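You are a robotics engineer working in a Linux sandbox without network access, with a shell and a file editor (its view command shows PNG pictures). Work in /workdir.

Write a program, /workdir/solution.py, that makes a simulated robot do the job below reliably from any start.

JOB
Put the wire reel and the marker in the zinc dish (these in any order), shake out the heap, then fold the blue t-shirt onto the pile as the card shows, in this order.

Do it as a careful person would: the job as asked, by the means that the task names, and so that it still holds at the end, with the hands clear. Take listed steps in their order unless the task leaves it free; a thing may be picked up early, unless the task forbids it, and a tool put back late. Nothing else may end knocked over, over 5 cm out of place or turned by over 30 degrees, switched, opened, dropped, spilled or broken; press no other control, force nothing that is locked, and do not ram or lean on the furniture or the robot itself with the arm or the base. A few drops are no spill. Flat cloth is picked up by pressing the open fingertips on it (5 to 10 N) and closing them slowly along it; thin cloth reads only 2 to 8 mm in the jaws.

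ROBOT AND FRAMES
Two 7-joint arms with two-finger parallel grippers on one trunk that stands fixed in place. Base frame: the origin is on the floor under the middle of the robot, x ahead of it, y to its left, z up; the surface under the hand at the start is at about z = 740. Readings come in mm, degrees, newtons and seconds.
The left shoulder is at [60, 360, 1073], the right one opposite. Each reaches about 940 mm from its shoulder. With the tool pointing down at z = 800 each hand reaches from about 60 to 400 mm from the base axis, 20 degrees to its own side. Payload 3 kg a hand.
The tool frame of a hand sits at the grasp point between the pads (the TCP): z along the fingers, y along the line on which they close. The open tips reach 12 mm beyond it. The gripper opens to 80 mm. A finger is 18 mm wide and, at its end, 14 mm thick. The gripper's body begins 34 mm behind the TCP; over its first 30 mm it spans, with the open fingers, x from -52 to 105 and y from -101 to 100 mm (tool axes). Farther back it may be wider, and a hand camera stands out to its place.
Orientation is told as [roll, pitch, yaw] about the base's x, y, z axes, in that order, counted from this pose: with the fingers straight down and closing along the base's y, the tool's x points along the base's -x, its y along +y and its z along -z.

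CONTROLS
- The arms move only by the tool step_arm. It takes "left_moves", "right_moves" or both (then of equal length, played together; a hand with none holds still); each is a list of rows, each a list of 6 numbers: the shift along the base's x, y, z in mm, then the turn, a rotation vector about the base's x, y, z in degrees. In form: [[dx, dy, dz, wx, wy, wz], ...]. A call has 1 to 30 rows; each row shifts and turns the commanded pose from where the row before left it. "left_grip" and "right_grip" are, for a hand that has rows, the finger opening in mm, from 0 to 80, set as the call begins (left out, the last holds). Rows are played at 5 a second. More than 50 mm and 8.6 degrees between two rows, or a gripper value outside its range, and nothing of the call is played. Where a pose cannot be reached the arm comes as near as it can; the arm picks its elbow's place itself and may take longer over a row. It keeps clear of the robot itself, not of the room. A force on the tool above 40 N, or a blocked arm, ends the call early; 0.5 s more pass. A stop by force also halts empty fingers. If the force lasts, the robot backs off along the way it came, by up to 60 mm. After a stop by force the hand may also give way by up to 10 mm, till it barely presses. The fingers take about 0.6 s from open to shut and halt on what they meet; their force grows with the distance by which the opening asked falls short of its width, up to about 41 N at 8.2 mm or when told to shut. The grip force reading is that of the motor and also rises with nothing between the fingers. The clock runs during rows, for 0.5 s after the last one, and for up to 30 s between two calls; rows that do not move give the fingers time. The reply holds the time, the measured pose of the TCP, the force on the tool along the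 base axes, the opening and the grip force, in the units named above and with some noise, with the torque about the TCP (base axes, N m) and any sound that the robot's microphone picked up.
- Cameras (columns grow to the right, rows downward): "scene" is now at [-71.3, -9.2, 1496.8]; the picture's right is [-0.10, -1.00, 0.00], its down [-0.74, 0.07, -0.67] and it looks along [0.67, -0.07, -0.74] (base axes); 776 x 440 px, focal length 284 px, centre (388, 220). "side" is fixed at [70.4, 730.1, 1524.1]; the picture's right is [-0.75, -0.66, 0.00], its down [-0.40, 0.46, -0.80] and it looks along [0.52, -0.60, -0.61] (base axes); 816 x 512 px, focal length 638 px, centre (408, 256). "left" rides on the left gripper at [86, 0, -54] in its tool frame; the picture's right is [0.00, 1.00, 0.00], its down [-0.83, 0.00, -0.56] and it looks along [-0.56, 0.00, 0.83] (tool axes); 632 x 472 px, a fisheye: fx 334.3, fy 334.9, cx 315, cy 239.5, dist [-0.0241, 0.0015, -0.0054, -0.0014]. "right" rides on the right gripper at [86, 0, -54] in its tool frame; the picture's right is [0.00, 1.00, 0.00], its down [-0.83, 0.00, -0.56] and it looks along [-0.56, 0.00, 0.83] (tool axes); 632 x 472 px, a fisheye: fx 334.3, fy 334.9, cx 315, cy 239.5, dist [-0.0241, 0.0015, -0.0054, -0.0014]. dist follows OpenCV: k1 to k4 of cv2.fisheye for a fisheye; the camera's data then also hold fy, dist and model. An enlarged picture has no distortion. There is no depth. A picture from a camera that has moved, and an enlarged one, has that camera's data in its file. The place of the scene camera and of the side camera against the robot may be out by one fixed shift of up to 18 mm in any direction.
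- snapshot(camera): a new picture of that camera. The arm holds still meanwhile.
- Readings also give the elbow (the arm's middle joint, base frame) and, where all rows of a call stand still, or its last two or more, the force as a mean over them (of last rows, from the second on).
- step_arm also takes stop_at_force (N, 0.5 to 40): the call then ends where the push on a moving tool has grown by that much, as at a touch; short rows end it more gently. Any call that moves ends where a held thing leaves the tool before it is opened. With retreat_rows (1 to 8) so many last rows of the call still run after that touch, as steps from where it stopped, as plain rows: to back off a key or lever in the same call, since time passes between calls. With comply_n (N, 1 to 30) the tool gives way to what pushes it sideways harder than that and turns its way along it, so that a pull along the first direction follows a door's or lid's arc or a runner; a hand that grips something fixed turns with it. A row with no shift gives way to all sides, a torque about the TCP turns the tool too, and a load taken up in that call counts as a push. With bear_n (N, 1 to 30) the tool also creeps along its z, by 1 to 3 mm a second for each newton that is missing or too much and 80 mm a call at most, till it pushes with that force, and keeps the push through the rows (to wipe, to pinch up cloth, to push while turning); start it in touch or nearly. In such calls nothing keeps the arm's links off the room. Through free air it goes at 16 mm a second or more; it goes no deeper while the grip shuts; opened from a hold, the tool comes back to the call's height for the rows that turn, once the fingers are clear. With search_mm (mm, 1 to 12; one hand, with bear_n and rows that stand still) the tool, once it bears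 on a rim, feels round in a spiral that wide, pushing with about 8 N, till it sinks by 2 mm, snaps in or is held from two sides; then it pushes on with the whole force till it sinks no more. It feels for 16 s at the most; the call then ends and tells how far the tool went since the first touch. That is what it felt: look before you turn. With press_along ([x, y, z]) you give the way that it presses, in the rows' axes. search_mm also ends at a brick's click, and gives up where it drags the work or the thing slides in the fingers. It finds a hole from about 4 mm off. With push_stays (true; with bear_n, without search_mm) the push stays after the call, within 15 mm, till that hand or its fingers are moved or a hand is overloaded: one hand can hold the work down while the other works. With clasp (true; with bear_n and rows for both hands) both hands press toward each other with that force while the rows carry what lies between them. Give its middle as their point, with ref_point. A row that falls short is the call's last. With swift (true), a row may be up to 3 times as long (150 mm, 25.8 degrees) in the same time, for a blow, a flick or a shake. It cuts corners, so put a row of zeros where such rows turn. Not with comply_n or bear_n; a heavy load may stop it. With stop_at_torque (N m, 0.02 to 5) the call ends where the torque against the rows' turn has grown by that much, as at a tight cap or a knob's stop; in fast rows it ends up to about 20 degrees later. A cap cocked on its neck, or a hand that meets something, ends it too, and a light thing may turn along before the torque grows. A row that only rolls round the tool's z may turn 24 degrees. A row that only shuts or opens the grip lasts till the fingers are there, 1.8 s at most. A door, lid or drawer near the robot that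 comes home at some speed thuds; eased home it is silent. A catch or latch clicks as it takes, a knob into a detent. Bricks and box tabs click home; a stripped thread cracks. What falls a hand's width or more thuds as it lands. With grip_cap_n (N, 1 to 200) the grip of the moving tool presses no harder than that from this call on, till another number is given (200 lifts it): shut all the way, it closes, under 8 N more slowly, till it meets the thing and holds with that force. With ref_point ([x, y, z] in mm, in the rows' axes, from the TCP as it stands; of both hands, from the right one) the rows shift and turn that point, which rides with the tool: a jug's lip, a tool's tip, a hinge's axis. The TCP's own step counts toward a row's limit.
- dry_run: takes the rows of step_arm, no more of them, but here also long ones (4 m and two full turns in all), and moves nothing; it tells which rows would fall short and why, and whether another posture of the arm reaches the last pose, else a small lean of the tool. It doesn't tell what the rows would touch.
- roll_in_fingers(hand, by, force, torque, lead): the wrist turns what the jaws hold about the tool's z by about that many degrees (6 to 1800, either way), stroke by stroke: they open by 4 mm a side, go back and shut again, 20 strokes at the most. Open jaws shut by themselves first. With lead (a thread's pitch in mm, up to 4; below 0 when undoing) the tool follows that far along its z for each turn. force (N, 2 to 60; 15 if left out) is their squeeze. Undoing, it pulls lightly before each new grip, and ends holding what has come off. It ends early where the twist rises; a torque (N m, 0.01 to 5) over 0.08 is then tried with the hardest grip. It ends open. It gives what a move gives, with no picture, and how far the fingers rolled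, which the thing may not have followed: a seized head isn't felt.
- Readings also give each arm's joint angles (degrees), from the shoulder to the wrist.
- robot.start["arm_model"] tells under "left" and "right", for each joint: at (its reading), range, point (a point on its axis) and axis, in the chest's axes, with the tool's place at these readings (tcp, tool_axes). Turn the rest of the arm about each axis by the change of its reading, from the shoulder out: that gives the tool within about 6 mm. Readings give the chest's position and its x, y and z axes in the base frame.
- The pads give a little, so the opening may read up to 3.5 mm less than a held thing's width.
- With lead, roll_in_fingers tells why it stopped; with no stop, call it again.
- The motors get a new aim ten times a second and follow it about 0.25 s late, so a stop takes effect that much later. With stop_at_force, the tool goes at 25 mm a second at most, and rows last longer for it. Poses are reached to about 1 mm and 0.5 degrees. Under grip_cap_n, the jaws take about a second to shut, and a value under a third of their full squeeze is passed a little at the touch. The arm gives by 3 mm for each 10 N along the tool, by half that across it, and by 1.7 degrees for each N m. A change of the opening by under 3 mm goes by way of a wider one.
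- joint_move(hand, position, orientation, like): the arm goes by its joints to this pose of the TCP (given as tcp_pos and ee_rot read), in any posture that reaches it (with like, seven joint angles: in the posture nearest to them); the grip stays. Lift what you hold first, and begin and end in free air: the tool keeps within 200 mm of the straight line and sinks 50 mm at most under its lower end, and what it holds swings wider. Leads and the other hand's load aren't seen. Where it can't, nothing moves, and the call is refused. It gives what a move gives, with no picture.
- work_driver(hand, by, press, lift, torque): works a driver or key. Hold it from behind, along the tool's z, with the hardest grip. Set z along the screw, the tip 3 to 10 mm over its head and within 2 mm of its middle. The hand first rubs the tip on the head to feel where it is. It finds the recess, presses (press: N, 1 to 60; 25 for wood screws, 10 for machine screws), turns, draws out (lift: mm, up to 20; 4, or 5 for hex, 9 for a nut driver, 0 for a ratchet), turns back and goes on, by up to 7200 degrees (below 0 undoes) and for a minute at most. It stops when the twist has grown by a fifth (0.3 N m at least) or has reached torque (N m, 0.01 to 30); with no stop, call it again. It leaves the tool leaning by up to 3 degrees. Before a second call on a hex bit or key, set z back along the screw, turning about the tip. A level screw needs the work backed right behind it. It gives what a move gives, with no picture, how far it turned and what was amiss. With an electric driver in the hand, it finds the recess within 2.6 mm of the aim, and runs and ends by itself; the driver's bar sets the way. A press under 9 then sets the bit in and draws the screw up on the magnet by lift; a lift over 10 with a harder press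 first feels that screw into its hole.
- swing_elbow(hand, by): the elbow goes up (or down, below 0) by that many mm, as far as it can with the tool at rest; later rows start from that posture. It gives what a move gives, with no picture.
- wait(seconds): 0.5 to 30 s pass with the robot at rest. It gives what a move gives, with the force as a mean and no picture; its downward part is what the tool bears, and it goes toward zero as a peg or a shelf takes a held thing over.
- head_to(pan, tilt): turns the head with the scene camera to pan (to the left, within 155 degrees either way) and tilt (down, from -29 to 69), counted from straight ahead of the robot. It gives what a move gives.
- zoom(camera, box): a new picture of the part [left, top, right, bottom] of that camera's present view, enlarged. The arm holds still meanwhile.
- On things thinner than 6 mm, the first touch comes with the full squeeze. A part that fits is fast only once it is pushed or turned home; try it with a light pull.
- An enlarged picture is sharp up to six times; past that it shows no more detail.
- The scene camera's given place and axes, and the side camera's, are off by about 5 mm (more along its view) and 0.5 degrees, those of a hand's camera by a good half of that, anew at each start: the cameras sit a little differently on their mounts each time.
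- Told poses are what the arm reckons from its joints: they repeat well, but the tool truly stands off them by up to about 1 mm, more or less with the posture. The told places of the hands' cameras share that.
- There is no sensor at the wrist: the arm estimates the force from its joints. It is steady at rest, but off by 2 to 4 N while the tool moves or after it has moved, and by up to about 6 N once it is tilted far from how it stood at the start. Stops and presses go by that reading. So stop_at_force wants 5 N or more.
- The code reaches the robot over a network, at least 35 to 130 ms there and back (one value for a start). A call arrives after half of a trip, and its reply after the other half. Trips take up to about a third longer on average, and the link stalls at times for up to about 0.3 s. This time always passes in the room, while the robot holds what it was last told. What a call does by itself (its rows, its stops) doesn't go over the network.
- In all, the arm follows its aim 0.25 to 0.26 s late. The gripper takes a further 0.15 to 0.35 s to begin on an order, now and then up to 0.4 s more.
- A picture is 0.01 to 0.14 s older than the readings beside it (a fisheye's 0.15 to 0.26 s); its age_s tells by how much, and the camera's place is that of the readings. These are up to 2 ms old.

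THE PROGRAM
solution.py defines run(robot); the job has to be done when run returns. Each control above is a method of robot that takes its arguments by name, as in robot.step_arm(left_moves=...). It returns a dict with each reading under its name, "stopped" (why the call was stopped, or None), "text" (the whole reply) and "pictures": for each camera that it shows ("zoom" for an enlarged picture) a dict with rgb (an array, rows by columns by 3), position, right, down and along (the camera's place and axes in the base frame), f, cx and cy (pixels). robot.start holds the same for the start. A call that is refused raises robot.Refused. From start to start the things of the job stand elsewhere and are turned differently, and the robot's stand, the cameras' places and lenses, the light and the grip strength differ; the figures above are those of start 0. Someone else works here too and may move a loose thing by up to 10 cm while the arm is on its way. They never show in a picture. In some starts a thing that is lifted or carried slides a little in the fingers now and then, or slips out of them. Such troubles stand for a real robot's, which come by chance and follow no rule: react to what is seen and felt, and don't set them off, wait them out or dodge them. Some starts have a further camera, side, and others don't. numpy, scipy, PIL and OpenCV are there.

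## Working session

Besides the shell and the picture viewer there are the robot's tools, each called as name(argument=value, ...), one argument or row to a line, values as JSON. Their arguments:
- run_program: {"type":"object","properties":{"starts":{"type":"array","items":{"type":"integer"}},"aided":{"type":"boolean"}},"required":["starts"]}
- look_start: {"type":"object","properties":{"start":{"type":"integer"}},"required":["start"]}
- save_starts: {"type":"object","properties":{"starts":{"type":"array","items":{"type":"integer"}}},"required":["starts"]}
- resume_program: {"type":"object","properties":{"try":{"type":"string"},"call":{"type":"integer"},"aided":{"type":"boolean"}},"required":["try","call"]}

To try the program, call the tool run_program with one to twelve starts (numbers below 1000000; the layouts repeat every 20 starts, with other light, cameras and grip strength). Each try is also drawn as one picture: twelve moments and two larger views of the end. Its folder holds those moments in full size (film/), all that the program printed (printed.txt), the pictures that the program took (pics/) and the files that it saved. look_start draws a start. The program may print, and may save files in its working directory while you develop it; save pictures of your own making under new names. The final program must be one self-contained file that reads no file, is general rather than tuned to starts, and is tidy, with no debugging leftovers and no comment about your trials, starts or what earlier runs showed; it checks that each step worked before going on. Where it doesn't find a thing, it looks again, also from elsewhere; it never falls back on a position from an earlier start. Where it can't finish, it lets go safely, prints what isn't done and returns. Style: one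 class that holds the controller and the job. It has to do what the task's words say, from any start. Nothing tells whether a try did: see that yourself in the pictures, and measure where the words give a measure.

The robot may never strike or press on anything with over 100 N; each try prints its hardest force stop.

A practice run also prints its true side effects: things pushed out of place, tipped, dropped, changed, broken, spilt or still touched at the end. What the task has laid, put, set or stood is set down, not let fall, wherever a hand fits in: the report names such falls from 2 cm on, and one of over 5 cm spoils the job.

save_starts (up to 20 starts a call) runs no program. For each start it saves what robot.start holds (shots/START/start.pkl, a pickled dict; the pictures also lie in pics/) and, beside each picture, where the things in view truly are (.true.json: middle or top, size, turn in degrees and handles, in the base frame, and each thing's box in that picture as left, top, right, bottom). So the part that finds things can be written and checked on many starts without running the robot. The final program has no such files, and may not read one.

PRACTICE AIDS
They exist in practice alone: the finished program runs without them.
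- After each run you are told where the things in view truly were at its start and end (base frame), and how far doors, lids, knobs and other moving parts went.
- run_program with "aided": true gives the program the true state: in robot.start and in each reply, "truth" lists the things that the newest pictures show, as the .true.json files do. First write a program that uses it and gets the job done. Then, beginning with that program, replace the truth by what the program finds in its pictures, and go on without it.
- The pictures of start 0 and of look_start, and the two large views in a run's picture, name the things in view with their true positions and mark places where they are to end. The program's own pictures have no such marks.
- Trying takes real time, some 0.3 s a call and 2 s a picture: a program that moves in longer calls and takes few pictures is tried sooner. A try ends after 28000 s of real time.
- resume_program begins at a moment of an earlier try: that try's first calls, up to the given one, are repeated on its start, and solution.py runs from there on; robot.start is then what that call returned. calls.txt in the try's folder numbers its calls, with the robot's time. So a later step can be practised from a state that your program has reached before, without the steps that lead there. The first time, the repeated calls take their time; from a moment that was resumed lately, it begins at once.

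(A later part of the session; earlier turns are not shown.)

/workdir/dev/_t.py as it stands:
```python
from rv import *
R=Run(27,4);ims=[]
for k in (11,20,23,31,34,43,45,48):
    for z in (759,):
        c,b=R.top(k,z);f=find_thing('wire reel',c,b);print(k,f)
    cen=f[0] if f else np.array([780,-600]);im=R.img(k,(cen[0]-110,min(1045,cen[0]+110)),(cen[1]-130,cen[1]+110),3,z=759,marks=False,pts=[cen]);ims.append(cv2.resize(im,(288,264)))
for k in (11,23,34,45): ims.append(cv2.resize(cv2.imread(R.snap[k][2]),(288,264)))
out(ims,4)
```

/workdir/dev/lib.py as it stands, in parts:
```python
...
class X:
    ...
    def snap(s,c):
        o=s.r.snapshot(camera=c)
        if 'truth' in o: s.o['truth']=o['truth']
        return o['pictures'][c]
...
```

```bash
cd /workdir/dev; cat p/d_unfold.py
```

```text
    # ---- shaking out ----

    @staticmethod
    def facing(point, angle, distance, lean=66.):
        """A pose that points at a point along a bearing. At this lean the hand's camera looks about level."""
        return np.r_[point[:2] - distance * heading(angle), point[2], angle, lean * heading(angle)]

    def shake(self, hands, by=90.):
        ends = {hand: self.aim(hand, self.pose(hand), self.pose(hand)[2] + by) for hand in hands}
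        self.carry({hand: [ends[hand], self.pose(hand)] * 2 for hand in hands}, 140)

    def grab_heap(self):
        """Takes hold of a heap by its top. Gives the hand that holds it, or None."""
        for z in (850, 805):
            depth = depth_inside(self.look(z - 60))
            core = GRID[depth > 0.5 * depth.max()]
            point = core[np.linalg.norm(core - GRID[depth > 0.7 * depth.max()].mean(0), axis=1).argmin()]
            hand = HANDS[int(point[1] < self.lane)]
            yaw = self.yaw_for(hand, point, 90)
            self.move({hand: [self.aim(hand, point, 980, yaw)]}, 120, 80)
            self.mind_elbow(hand)
            self.move({hand: [self.aim(hand, point, z, yaw)]})
            self.stand([hand], 1, 0)
            if self.holds([hand], 2):
                return hand
        return None

    def grab_sleeve(self, mask, collar, face_up):
        """Pinches up a sleeve of a shirt that lies spread, with the hand from which its print will hang toward the robot."""
        edge = outline(mask)
        hand, point = free_sleeve(mask)
        if collar is not None:
            tip = max(place(collar, HALF_SHIRT[5] * [[1, 1], [-1, 1]]), key=lambda tip: tip[0])
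            hand, point = HANDS[int(collar[1] < tip[1])], edge[np.linalg.norm(edge - tip, axis=1).argmin()]
        if area(mask) > 240e3:
            hand, point = 'left', edge[np.argmax(edge @ [-0.1, 1] - 1e3 * (edge[:, 0] < TABLE_EDGE + 40))]
        elif face_up:
            hand = OTHER[hand]
        beyond = np.linalg.norm(edge - SHOULDER[hand][:2], axis=1) > 858
        nearest = edge[np.argmin(np.linalg.norm(edge - point, axis=1) + 1e3 * beyond)]
        if np.linalg.norm(nearest - point) < 120:
            point = nearest
        else:
            hand = HANDS[int(point[1] < 0)]
        way = inward(mask, point)
        P('   grab', hand, point)
        if not self.pinch({hand: (point + 24 * way, self.yaw_for(hand, point, bearing(way)), way)}):
            raise Failed('the shirt could not be picked up')
        return hand

    def hang_up(self, holder):
        """Lets the shirt hang from one hand, with the other hand open beside it."""
        free, top = OTHER[holder], np.array([HANG_X, self.lane])
        if self.holds([free]):
            self.carry({hand: [self.aim(hand, (HANG_X - 30, self.lane + y * SIDE[hand]), z, -40 * SIDE[hand])]
                        for hand, y, z in ((holder, 50, 1330), (free, 260, 1230))}, 120)
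            self.stand([free], 1, 80)
        self.carry({holder: [self.aim(holder, self.pose(holder), max(1000, self.pose(holder)[2])),
                             self.aim(holder, top, HANG_Z, bearing(top - SHOULDER[holder][:2]))],
                    free: [self.aim(free, (500, self.lane + 340 * SIDE[free]), 1150, -60 * SIDE[free])]}, 120, grip={free: 80})
        self.shake([holder], -110)

    def take_lowest(self, holder):
        """Grasps the lowest point of the hanging shirt, a sleeve or a corner of the hem. Gives the span then held."""
        taker, top = OTHER[holder], self.pose(holder)[:3]
        for approach, above, deep in ((80, 25, 12), (50, 45, 18), (108, 60, 18), (70, 110, 25)):
            level = np.clip(lowest(*side_view(self.snapshot('scene'), top))[2], 885, 1300)
            rays = []
            for angle in (108, 70):
                self.repose(taker, self.facing([HANG_X, self.lane, level + 5], -angle * SIDE[taker], 290), SIDEWAYS_JOINTS)
                picture = self.snapshot(taker)
                rays.append((picture['position'], lowest(*side_view(picture, top))))
            bottom = meet(rays)[0]
            P('   lowest', level, bottom, meet(rays)[1])
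            bottom = np.r_[np.clip(bottom[:2], top[:2] - 150, top[:2] + 150), max(bottom[2] + above, 880)]
            angle = -approach * SIDE[taker]
            self.carry({taker: [self.facing(bottom, angle, 130, 72), self.facing(bottom, angle, -deep, 72)]})
            self.stand([taker], 1, 0)
            if self.holds([taker], 1.9):
                return np.linalg.norm(bottom - top)
            self.stand([taker], 1, 80)
            self.carry({taker: [self.facing(bottom, angle, 200, 72)]})
        raise Failed('the lowest point of the shirt could not be grasped')

    def span(self):
        return np.linalg.norm((self.pose('left') - self.pose('right'))[:2])

    def sweep(self, span, way, step=100., twist=0., **options):
        """Takes an edge that both hands hold through places (x, y, z, turn), the turn counted from square to the robot.

        A twist turns the cloth between the hands toward the robot. At a narrow span the wrists lean apart."""
        paths = {}
        for hand, side in SIDE.items():
            poses = np.array([self.aim(hand, (x, y) + side * span / 2 * heading(90 + turn), z, turn - side * (90 + twist)) for x, y, z, turn in way])
            poses[:, 5] = -side * np.maximum(-side * poses[:, 5], (215 - span) / 6)
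            paths[hand] = poses
        self.carry(paths, step, **options)

    def spread(self, span, twist=0.):
        """Holds the shirt up between the hands, square to the robot."""
        self.sweep(span, [(SPREAD_X, self.lane, UNDER_SHELF, 0)], twist=twist)

    def front_view(self):
        """The shirt between the hands as the head sees it: points, cloth mask and colours."""
        left, right = (self.pose(hand)[:3] for hand in HANDS)
        picture = self.snapshot('scene')
        points, mask, _ = side_view(picture, (left + right) / 2, max((left - right)[1] / 2 + 40, 330))
        return points, mask, sample(picture, points)[0]

    def tighten(self, widest):
        """Widens the hold by as much as the upper edge sags."""
        for _ in range(2):
            points, mask, _ = self.front_view()
            span, middle = self.span(), mask.shape[1] // 2
            sag = self.pose('left')[2] - np.median(points[mask[:, middle - 15:middle + 15].argmax(0), 0, 2]) - 25
            wider = min(widest, np.hypot(span, 2 * max(sag, 0)))
            P('   sag', sag, span, wider)
            if wider < span + 8:
                return
            self.spread(wider)

    def lower(self, start, end, y, top, bottom, twist=0., curve=1.35):
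        """Lays the hanging shirt down from its lower end on, the hands going from x = start to x = end, at first faster than they sink."""
        self.sweep(self.span(), [(start + (end - start) * t, y, top + (bottom - top) * t ** curve, 0) for t in np.linspace(0, 1, 15)], 120, twist)

    def farthest(self, y, z):
        """The largest x to which both hands can take what they hold."""
        shoulder = SHOULDER['left']
        return shoulder[0] + np.sqrt(915 ** 2 - (z - shoulder[2]) ** 2 - (abs(y) - self.span() / 2 + shoulder[1]) ** 2)

    def lay(self, start, end, top, bottom, twist=0.):
        """Lays the hanging shirt down in the lane, toward the robot, and lets go of it."""
        start = min(start, self.farthest(self.lane, top))
        self.sweep(self.span(), [(start, self.lane, max(top, self.pose('left')[2]), 0)], 70, twist, pause=3)
        self.lower(start, end, self.lane, top, bottom, twist)
        self.slip_off(HANDS, heading(180))

    def open_in_air(self, holder, by_sleeve):
        """Passes the shirt on by its lowest point till it hangs open between two far corners, shakes it and lays it down."""
        for tries in range(6):
            self.hang_up(holder)
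            span, stay = self.take_lowest(holder), by_sleeve and tries < 1
            if span > 580:
                self.spread(span - 10)
                self.tighten(span + 30)
                self.shake(HANDS)
                hanging = self.front_view()[1].sum() * 9
                P('   diagonal', span, hanging)
                if hanging > (140e3 if stay else 100e3):
                    return self.lay(860, 300, TABLE + 505, TABLE + 60)
            if span < 580 or not stay:
                holder = OTHER[holder]
        raise Failed('the shirt does not hang open')

    def lay_by_shoulders(self, collar):
        """Takes a shirt whose collar lies face up by the shoulders, shakes it and lays it face down, hem first, toward the robot."""
        hold = HALF_SHIRT[4] + [-1, 17]
        spots = sorted(((place(collar, hold * [side, 1]), collar[2] - 25 * side) for side in (1, -1)), key=lambda spot: -spot[0][1])
        turn = wrap(bearing(spots[0][0] - spots[1][0]) - 90)
        if not self.pinch({hand: (point, self.yaw_for(hand, point, closing, 0.8 * turn - 70 * SIDE[hand]), heading(closing))
                           for hand, (point, closing) in zip(HANDS, spots)}):
            raise Failed('the shoulders could not be pinched up')
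        middle, span = (self.pose('left') + self.pose('right'))[:2] / 2, self.span()
        self.sweep(span - 15, [(*middle, 880, turn), (*(middle + [SPREAD_X, self.lane]) / 2, 1150, turn / 2)])
        self.spread(span - 6, 25)
        self.shake(HANDS)
        self.lay(940, COLLAR_X + 12 + hold[1], TABLE + SHIRT_LENGTH - hold[1] + 30, TABLE + 22, 11)

    def flat_frame(self, mask):
        """The shirt's frame if it lies flat, with its collar open toward the robot, where it can be folded; else None."""
        frame, across = np.array([COLLAR_X, self.lane, 0]), np.arange(-120, 121, 30)
        for _ in range(2):
            sides = extent(mask, frame, 350, 580)
            slope, middle = np.polyfit(np.arange(350, 580, 10), sides.mean(0), 1)
            skew, end = np.polyfit(across, far_edge(mask, frame, across), 1)
            turn = np.degrees(np.arctan((slope - skew) / 2))
            frame = np.r_[place(frame, (middle + 460 * slope, end + 462 - SHIRT_LENGTH)) - 460 * heading(frame[2] + turn), frame[2] + turn]
        collar = lookup(mask.astype(float), [(max(TABLE_EDGE + 12, frame[0] + 70), frame[1] + u) for u in range(-100, 101, 20)]).mean()
        widths, crook = sides[0] - sides[1], np.ptp(far_edge(mask, frame, across))
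        P('   flat', frame, np.percentile(widths, [10, 50, 90]), collar, np.degrees(slope), np.degrees(skew), crook)
        if collar > 0.9 and np.median(widths) > 2 * HALF_WIDTH - 36 and crook < 24 and abs(frame[2]) < 8 \
                and -50 < frame[0] - COLLAR_X < 35 and abs(frame[1] - self.lane) < 50:
            return frame
        return None

    def shake_out(self):
        """Gets the shirt to lie flat and face down, collar toward the robot. Gives its frame."""
        self.call('head_to', pan=0, tilt=25)
        for _ in range(16):
            try:
                mask = self.look()
                shown = print_mask(self.colours, mask).sum()
                P('   fits', round(area(mask)), print_mask(self.colours, mask).sum())
                frame = self.flat_frame(mask) if area(mask) > 240e3 and shown < 50 else None
                if frame is not None:
                    return frame
                collar, miss = fit_collar(mask)
                P('   collar', collar, miss)
                if miss > 3.8 or area(mask) < 110e3:
                    collar = None
                if collar is not None and shown > 50 and abs(wrap(collar[2] - 180)) < 75:
                    self.lay_by_shoulders(collar)
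                else:
                    holder = self.grab_heap() if area(mask) < 55e3 else None
                    self.open_in_air(holder or self.grab_sleeve(mask, collar, shown > 250), area(mask) > 110e3)
            except Failed as trouble:
                print(trouble)
                P('FAILED', trouble)
                self.put_down()
        raise Failed('the shirt does not lie flat')

    def put_down(self):
        """Lowers what the hands still hold to the middle of the lane and lets go."""
        hands = [hand for hand in HANDS if self.holds([hand])]
        if hands:
            high = max(self.pose(hand)[2] for hand in hands) > 1000
            self.move({hand: [self.aim(hand, (x, self.lane + 40 + 120 * SIDE[hand]), z) for x, z in [(720, 1300)] * int(high) + [(450, 850)]] for hand in hands})
            self.let_go(hands, 80)
```

```bash
cd /workdir/dev; cat p/z_debug.py; cat mk.sh; cat t.sh; head -c 600 key.py; ls; ls sim; ls /workdir/runs | tail -14
```

```text
import time
LOG=open('log.txt','w',buffering=1)
def P(*a): print(*[np.round(x).astype(int).tolist() if isinstance(x,np.ndarray) else round(x,2) if isinstance(x,float) else x for x in a],file=LOG)
class Spy:
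    def __init__(s,robot): s.r=robot;s.start=robot.start;s.Refused=robot.Refused;s.t0=time.time();s.n=0;s.truth=robot.start.get('truth');s.last=None;s.cap=4200
    def __getattr__(s,name):
        def f(**k):
            import sys
            fr=sys._getframe(1);st=[]
            while fr and len(st)<3:
                if fr.f_code.co_name not in('call','move','stand','snapshot','<listcomp>','<dictcomp>','run','<module>','_run_code','_run_module_as_main'): st.append(fr.f_code.co_name)
                fr=fr.f_back
            if time.time()-s.t0>s.cap: raise TimeoutError
            o=getattr(s.r,name)(**k);s.n+=1
            hs=[h for h in HANDS if h+'_moves' in k or k.get('hand')==h];I=lambda v:','.join('%d'%round(x) for x in v)
            P(f"#{s.n} t{o.get('time_s',0):.1f}|{time.time()-s.t0:.0f} {'<'.join(st[:2])} {name if name!='step_arm' else len(k[hs[0]+'_moves'])} {k.get('camera','')}",*[f"{h[0]}:{I(o[h+'_tcp_pos'])} F{I(o[h+'_wrist_force'])} w{o[h+'_gripper_width']} r[{I(o[h+'_ee_rot'])}] q[{I(o[h+'_joint angles'])}]" for h in hs])
            ex=[l for l in o['text'].split('\n') if l and not l.startswith(('time_s','left_','right_','chest','head','left joints','right joints','stops so far'))]
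            if ex and name not in('snapshot','zoom'): P('     !',' / '.join(ex)[:330])
            if 'truth' in o:
                s.truth=o['truth'];t=s.thing('blue t-shirt')
                if t and name in('snapshot','zoom'):
                    line='     shirt %s top %d open %.2f'%(' '.join(I(c) for c in t['own_corners']+[t['neck']]),t['top_z'],t['lies_open'])
                    if line!=s.last: P(line)
                    s.last=line
            return o
        return f
    def thing(s,n):
        T=[t for t in s.truth or [] if t['name']==n]
        return max(T,key=lambda t:t.get('centre',[0,0,0])[2]) if T else None
#!/bin/bash
# job + logging + what comes on stdin
cat /workdir/dev/p/[a-y]_*.py /workdir/dev/p/z_debug.py - > /workdir/solution.py
#!/bin/bash
cd /workdir/dev; (echo "from rv import *"; cat) > /workdir/dev/_t.py; OMP_NUM_THREADS=1 python3 _t.py
KEY= {(499.0, 249.5, 1030.7): 0, (448.8, 271.8, 1087.0): 1, (506.9, 331.6, 1101.9): 2, (578.4, 385.8, 1023.1): 3, (621.3, 205.2, 1084.7): 4, (569.3, 308.7, 1121.0): 5, (551.1, 327.9, 1031.9): 6, (590.7, 363.0, 1112.5): 7, (521.2, 212.9, 1087.5): 8, (564.7, 184.4, 1059.9): 9, (568.5, 273.9, 1030.2): 10, (495.1, 258.2, 1093.9): 11, (565.1, 378.1, 1040.4): 12, (547.4, 276.5, 1068.7): 13, (500.9, 292.4, 1021.1): 14, (509.6, 236.5, 1030.5): 15, (647.3, 192.9, 1052.0): 16, (559.5, 334.2, 1101.4): 17, (486.9, 206.3, 1089.3): 18, (493.7, 294.0, 1099.3): 19}
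_t.py
air.py
cam.py
col.py
dig.py
expA.py
expB.py
expC.py
expD.py
expE.py
expF.py
expG.py
expH.py
expI.py
expJ.py
key.py
lg.sh
lib.py
mk.sh
out
p
p_018
p_022
p_023
p_027
pr.sh
rv.py
sheet.py
show.py
sim
t.sh
v1.py
v2.py
v3.py
v4.py
v5.py
v6.py
v7.py
v8.py
v9.py
var.py
c1.py
cloth.py
e1.py
e2.py
ex.py
f1.py
f2.py
f3.py
h1.py
h2.py
heap0.npy
heap1.npy
heap10.npy
heap11.npy
heap18.npy
heap2.npy
heap3.npy
heap4.npy
heap5.npy
heap6.npy
heap7.npy
j2.sh
jit.py
k1.py
log.txt
pk.py
run1.py
s1.py
t1.py
t2.py
u1.py
u2.py
u3.py
vs.sh
world.py
026_start5
026_start7
027_start0
027_start1
027_start10
027_start15
027_start17
027_start18
027_start2
027_start3
027_start4
027_start5
027_start7
027_start8
```

```bash
cd /workdir/dev; cat rv.py | head -70; grep -n "thing\|pick\|put_in" /workdir/runs/027_start4/log.txt | cut -c1-170 | head -70
```

```text
"""pictures of a real run by call number"""
import sys,re,glob;sys.path.insert(0,'/workdir/dev/sim');sys.path.insert(0,'/workdir/dev')
from ex import *
from cam import load as _load
def ld(p):
    c=_load(p)
    if 'dist' in c: c['dist']=np.array(c['dist'])
    return c
class Run:
    def __init__(s,n,st=None):
        s.d=f'/workdir/runs/{n:03d}_start{st}' if st is not None else '/workdir/runs/'+n;s.L=open(s.d+'/log.txt').read().split('\n');s.snap={};s.truth={};cnt={};t=None;s.st=st
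        for i,l in enumerate(s.L):
            m=re.match(r'#(\d+) \S+ (\S*) snapshot (\w+)',l)
            if m:
                P=[p for p in sorted(glob.glob(f'{s.d}/pics/*_{m[3]}.png')) if '/000_' not in p];k=cnt.get(m[3],0);cnt[m[3]]=k+1
                if k<len(P): s.snap[int(m[1])]=(m[2],m[3],P[k])
                if s.L[i+1].startswith('     shirt'): t=np.array([x.split(',') for x in s.L[i+1].split()[1:6]],float)
                s.truth[int(m[1])]=t
    def looks(s): return [k for k,v in s.snap.items() if v[0].startswith('overlook<look') and v[1]=='right']
    def pics(s,k): return [ld(s.snap[j][2]) for j in ((k-1,k) if s.snap[k][0].startswith('overlook') else (k,))]
    def top(s,k,z=743): return Job.top_view(s.pics(k),z)
    def img(s,k,x=(200,960),y=(-450,450),scale=1,z=743,marks=True,pts=()):
        c,b=s.top(k,z);c=c*(135/np.median(c[(abs(b)<.1)&(c[...,0]>5),0]));im=(255*np.clip(c[:,:,::-1]/200.,0,1)**.62).astype(np.uint8)
        a,b_=to_cells([x[0],y[0]]).astype(int),to_cells([x[1],y[1]]).astype(int);im=np.ascontiguousarray(im[a[0]:b_[0],a[1]:b_[1]][::-1,::-1]);im=cv2.resize(im,None,fx=scale,fy=scale,interpolation=cv2.INTER_CUBIC if scale>1 else cv2.INTER_AREA)
        f=lambda p:(int((y[1]-p[1])/CELL*scale),int((x[1]-p[0])/CELL*scale))
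        if marks and s.truth[k] is not None:
            for p,col in zip(s.truth[k],[(0,255,0)]*2+[(0,255,255)]*2+[(0,0,255)]): cv2.circle(im,f(p),2,col,-1)
        for p in pts: cv2.drawMarker(im,f(p),(255,0,255),0,7,1)
        cv2.putText(im,f'{s.st}#{k}',(2,12),0,.45,(0,0,0),1);return im
def out(ims,cols,name='a'): cv2.imwrite(f'/workdir/dev/out/{name}.png',sheet(ims,cols))
11:   thing wire reel [449, -31, 754] 29.54 [755, -728] 90
12:#9 t10.2|21 pick<clear_table 4  r:448,-32,1001 F-1,-1,1 w79.9 r[0,0,0] q[9,-2,31,131,1,51,40]
13:#10 t11.2|23 peek<pick 2  r:471,-31,902 F0,-1,-1 w79.9 r[0,0,0] q[10,12,28,132,-10,37,46]
14:#11 t0.0|25 peek<pick snapshot right
15:#12 t12.7|27 pick<clear_table 3  r:454,-33,788 F-1,-2,1 w79.9 r[0,0,0] q[17,27,19,133,-23,23,56]
16:#13 t14.7|28 pick<clear_table 5  r:454,-34,754 F-1,-1,0 w79.9 r[0,0,0] q[20,32,16,131,-26,20,58]
17:#14 t16.4|30 pick<clear_table 1  r:454,-34,754 F0,-1,0 w46.9 r[0,0,0] q[20,32,16,131,-26,20,58]
18:#15 t20.2|35 carried<put_in_dish 13  r:754,-558,800 F0,-1,-1 w0.0 r[-7,-13,1] q[-19,46,3,96,-12,25,-7]
19:     ! stopped in row 13 (right hand): the held thing left the tool; the commanded pose is now the measured one
20:#16 t21.5|36 let_go<put_in_dish 1  r:754,-558,800 F0,-1,-1 w59.4 r[-7,-13,1] q[-19,46,3,96,-12,25,-7]
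21:#17 t22.4|38 let_go<put_in_dish 1  r:753,-558,889 F1,-1,0 w59.4 r[0,0,0] q[-22,42,8,84,-6,54,-12]
25:   thing wire reel [787, -575, 754] -71.22 [755, -728] 90
26:#21 t28.5|47 pick<clear_table 6  r:786,-574,1000 F-1,0,0 w79.9 r[0,-2,0] q[-20,42,6,67,-4,69,-14]
27:#22 t29.7|49 peek<pick 2  r:808,-574,904 F1,-1,0 w79.9 r[-1,-4,0] q[-21,51,8,67,-7,59,-13]
28:#23 t0.0|51 peek<pick snapshot right
29:#24 t31.3|52 pick<clear_table 3  r:788,-575,786 F1,-1,-1 w79.9 r[0,0,0] q[-21,60,6,67,-7,53,-13]
30:#25 t33.2|54 pick<clear_table 4  r:788,-574,755 F0,-1,0 w79.9 r[0,0,0] q[-21,64,6,65,-7,51,-14]
31:#26 t34.8|56 pick<clear_table 1  r:788,-574,755 F-1,-2,0 w0.0 r[0,0,0] q[-21,64,6,65,-7,51,-14]
32:#27 t36.3|57 let_go<pick 1  r:788,-574,755 F0,-2,0 w79.9 r[0,0,0] q[-21,64,6,65,-7,51,-14]
33:#28 t37.1|58 let_go<pick 1  r:787,-573,842 F0,-1,-2 w79.9 r[0,0,0] q[-21,54,7,70,-6,57,-14]
37:   thing wire reel [810, -612, 754] -53.68 [755, -728] 90
38:#32 t42.7|68 pick<clear_table 6  r:810,-611,1002 F1,0,0 w79.9 r[-2,-7,0] q[-21,47,5,61,-4,65,-17]
39:#33 t43.9|69 peek<pick 2  r:831,-614,902 F-1,-1,-1 w79.9 r[-3,-10,0] q[-20,56,4,60,-4,54,-16]
40:#34 t0.0|72 peek<pick snapshot right
41:#35 t45.6|73 pick<clear_table 3  r:813,-611,792 F-1,-1,0 w79.9 r[-3,-9,0] q[-22,62,5,66,-7,42,-16]
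42:#36 t47.6|77 pick<clear_table 5  r:812,-612,760 F0,0,1 w79.9 r[-3,-9,0] q[-22,66,5,64,-7,41,-16]
43:#37 t53.2|83 pick<clear_table 1  r:812,-612,760 F0,0,3 w51.2 r[-3,-9,0] q[-22,66,5,64,-6,41,-16]
44:#38 t54.9|86 carried<put_in_dish 4  r:755,-558,804 F-1,-1,-1 w0.0 r[-6,-13,1] q[-18,46,2,96,-10,25,-8]
45:#39 t56.3|88 let_go<put_in_dish 1  r:754,-557,804 F-1,-2,-1 w64.0 r[-6,-13,1] q[-18,46,2,96,-10,25,-8]
46:#40 t58.0|90 let_go<put_in_dish 1  r:754,-556,892 F0,0,0 w64.0 r[0,0,0] q[-20,42,6,83,-5,55,-13]
55:   thing wire reel [1015, -414, 754] 0.04 [742, -682] 75
56:#49 t72.2|117 pick<clear_table 6  r:864,-368,1089 F-2,-2,1 w79.9 r[-26,-83,23] q[-122,-99,82,92,163,33,-68]
58:#50 t74.4|119 peek<pick 3  r:991,-402,952 F0,-3,0 w79.9 r[-6,-65,4] q[-164,-99,87,27,120,20,-29]
60:#51 t0.0|121 peek<pick snapshot right
```

```bash
cd /workdir/dev; ./t.sh <<'E'
R=Run(27,4)
ims=[]
for k in (11,23,34):
    p=ld(R.snap[k][2]);im=p['rgb'][:,:,::-1]
    ims.append(cv2.resize(im[120:400,170:470],None,fx=1.4,fy=1.4))
for k,c in ((11,(454,-33)),(23,(788,-575)),(34,(812,-612))):
    ims.append(R.img(k,(c[0]-70,c[0]+70),(c[1]-75,c[1]+75),7,764,False))
out(ims,3)
E
```

```text
(no output)
```

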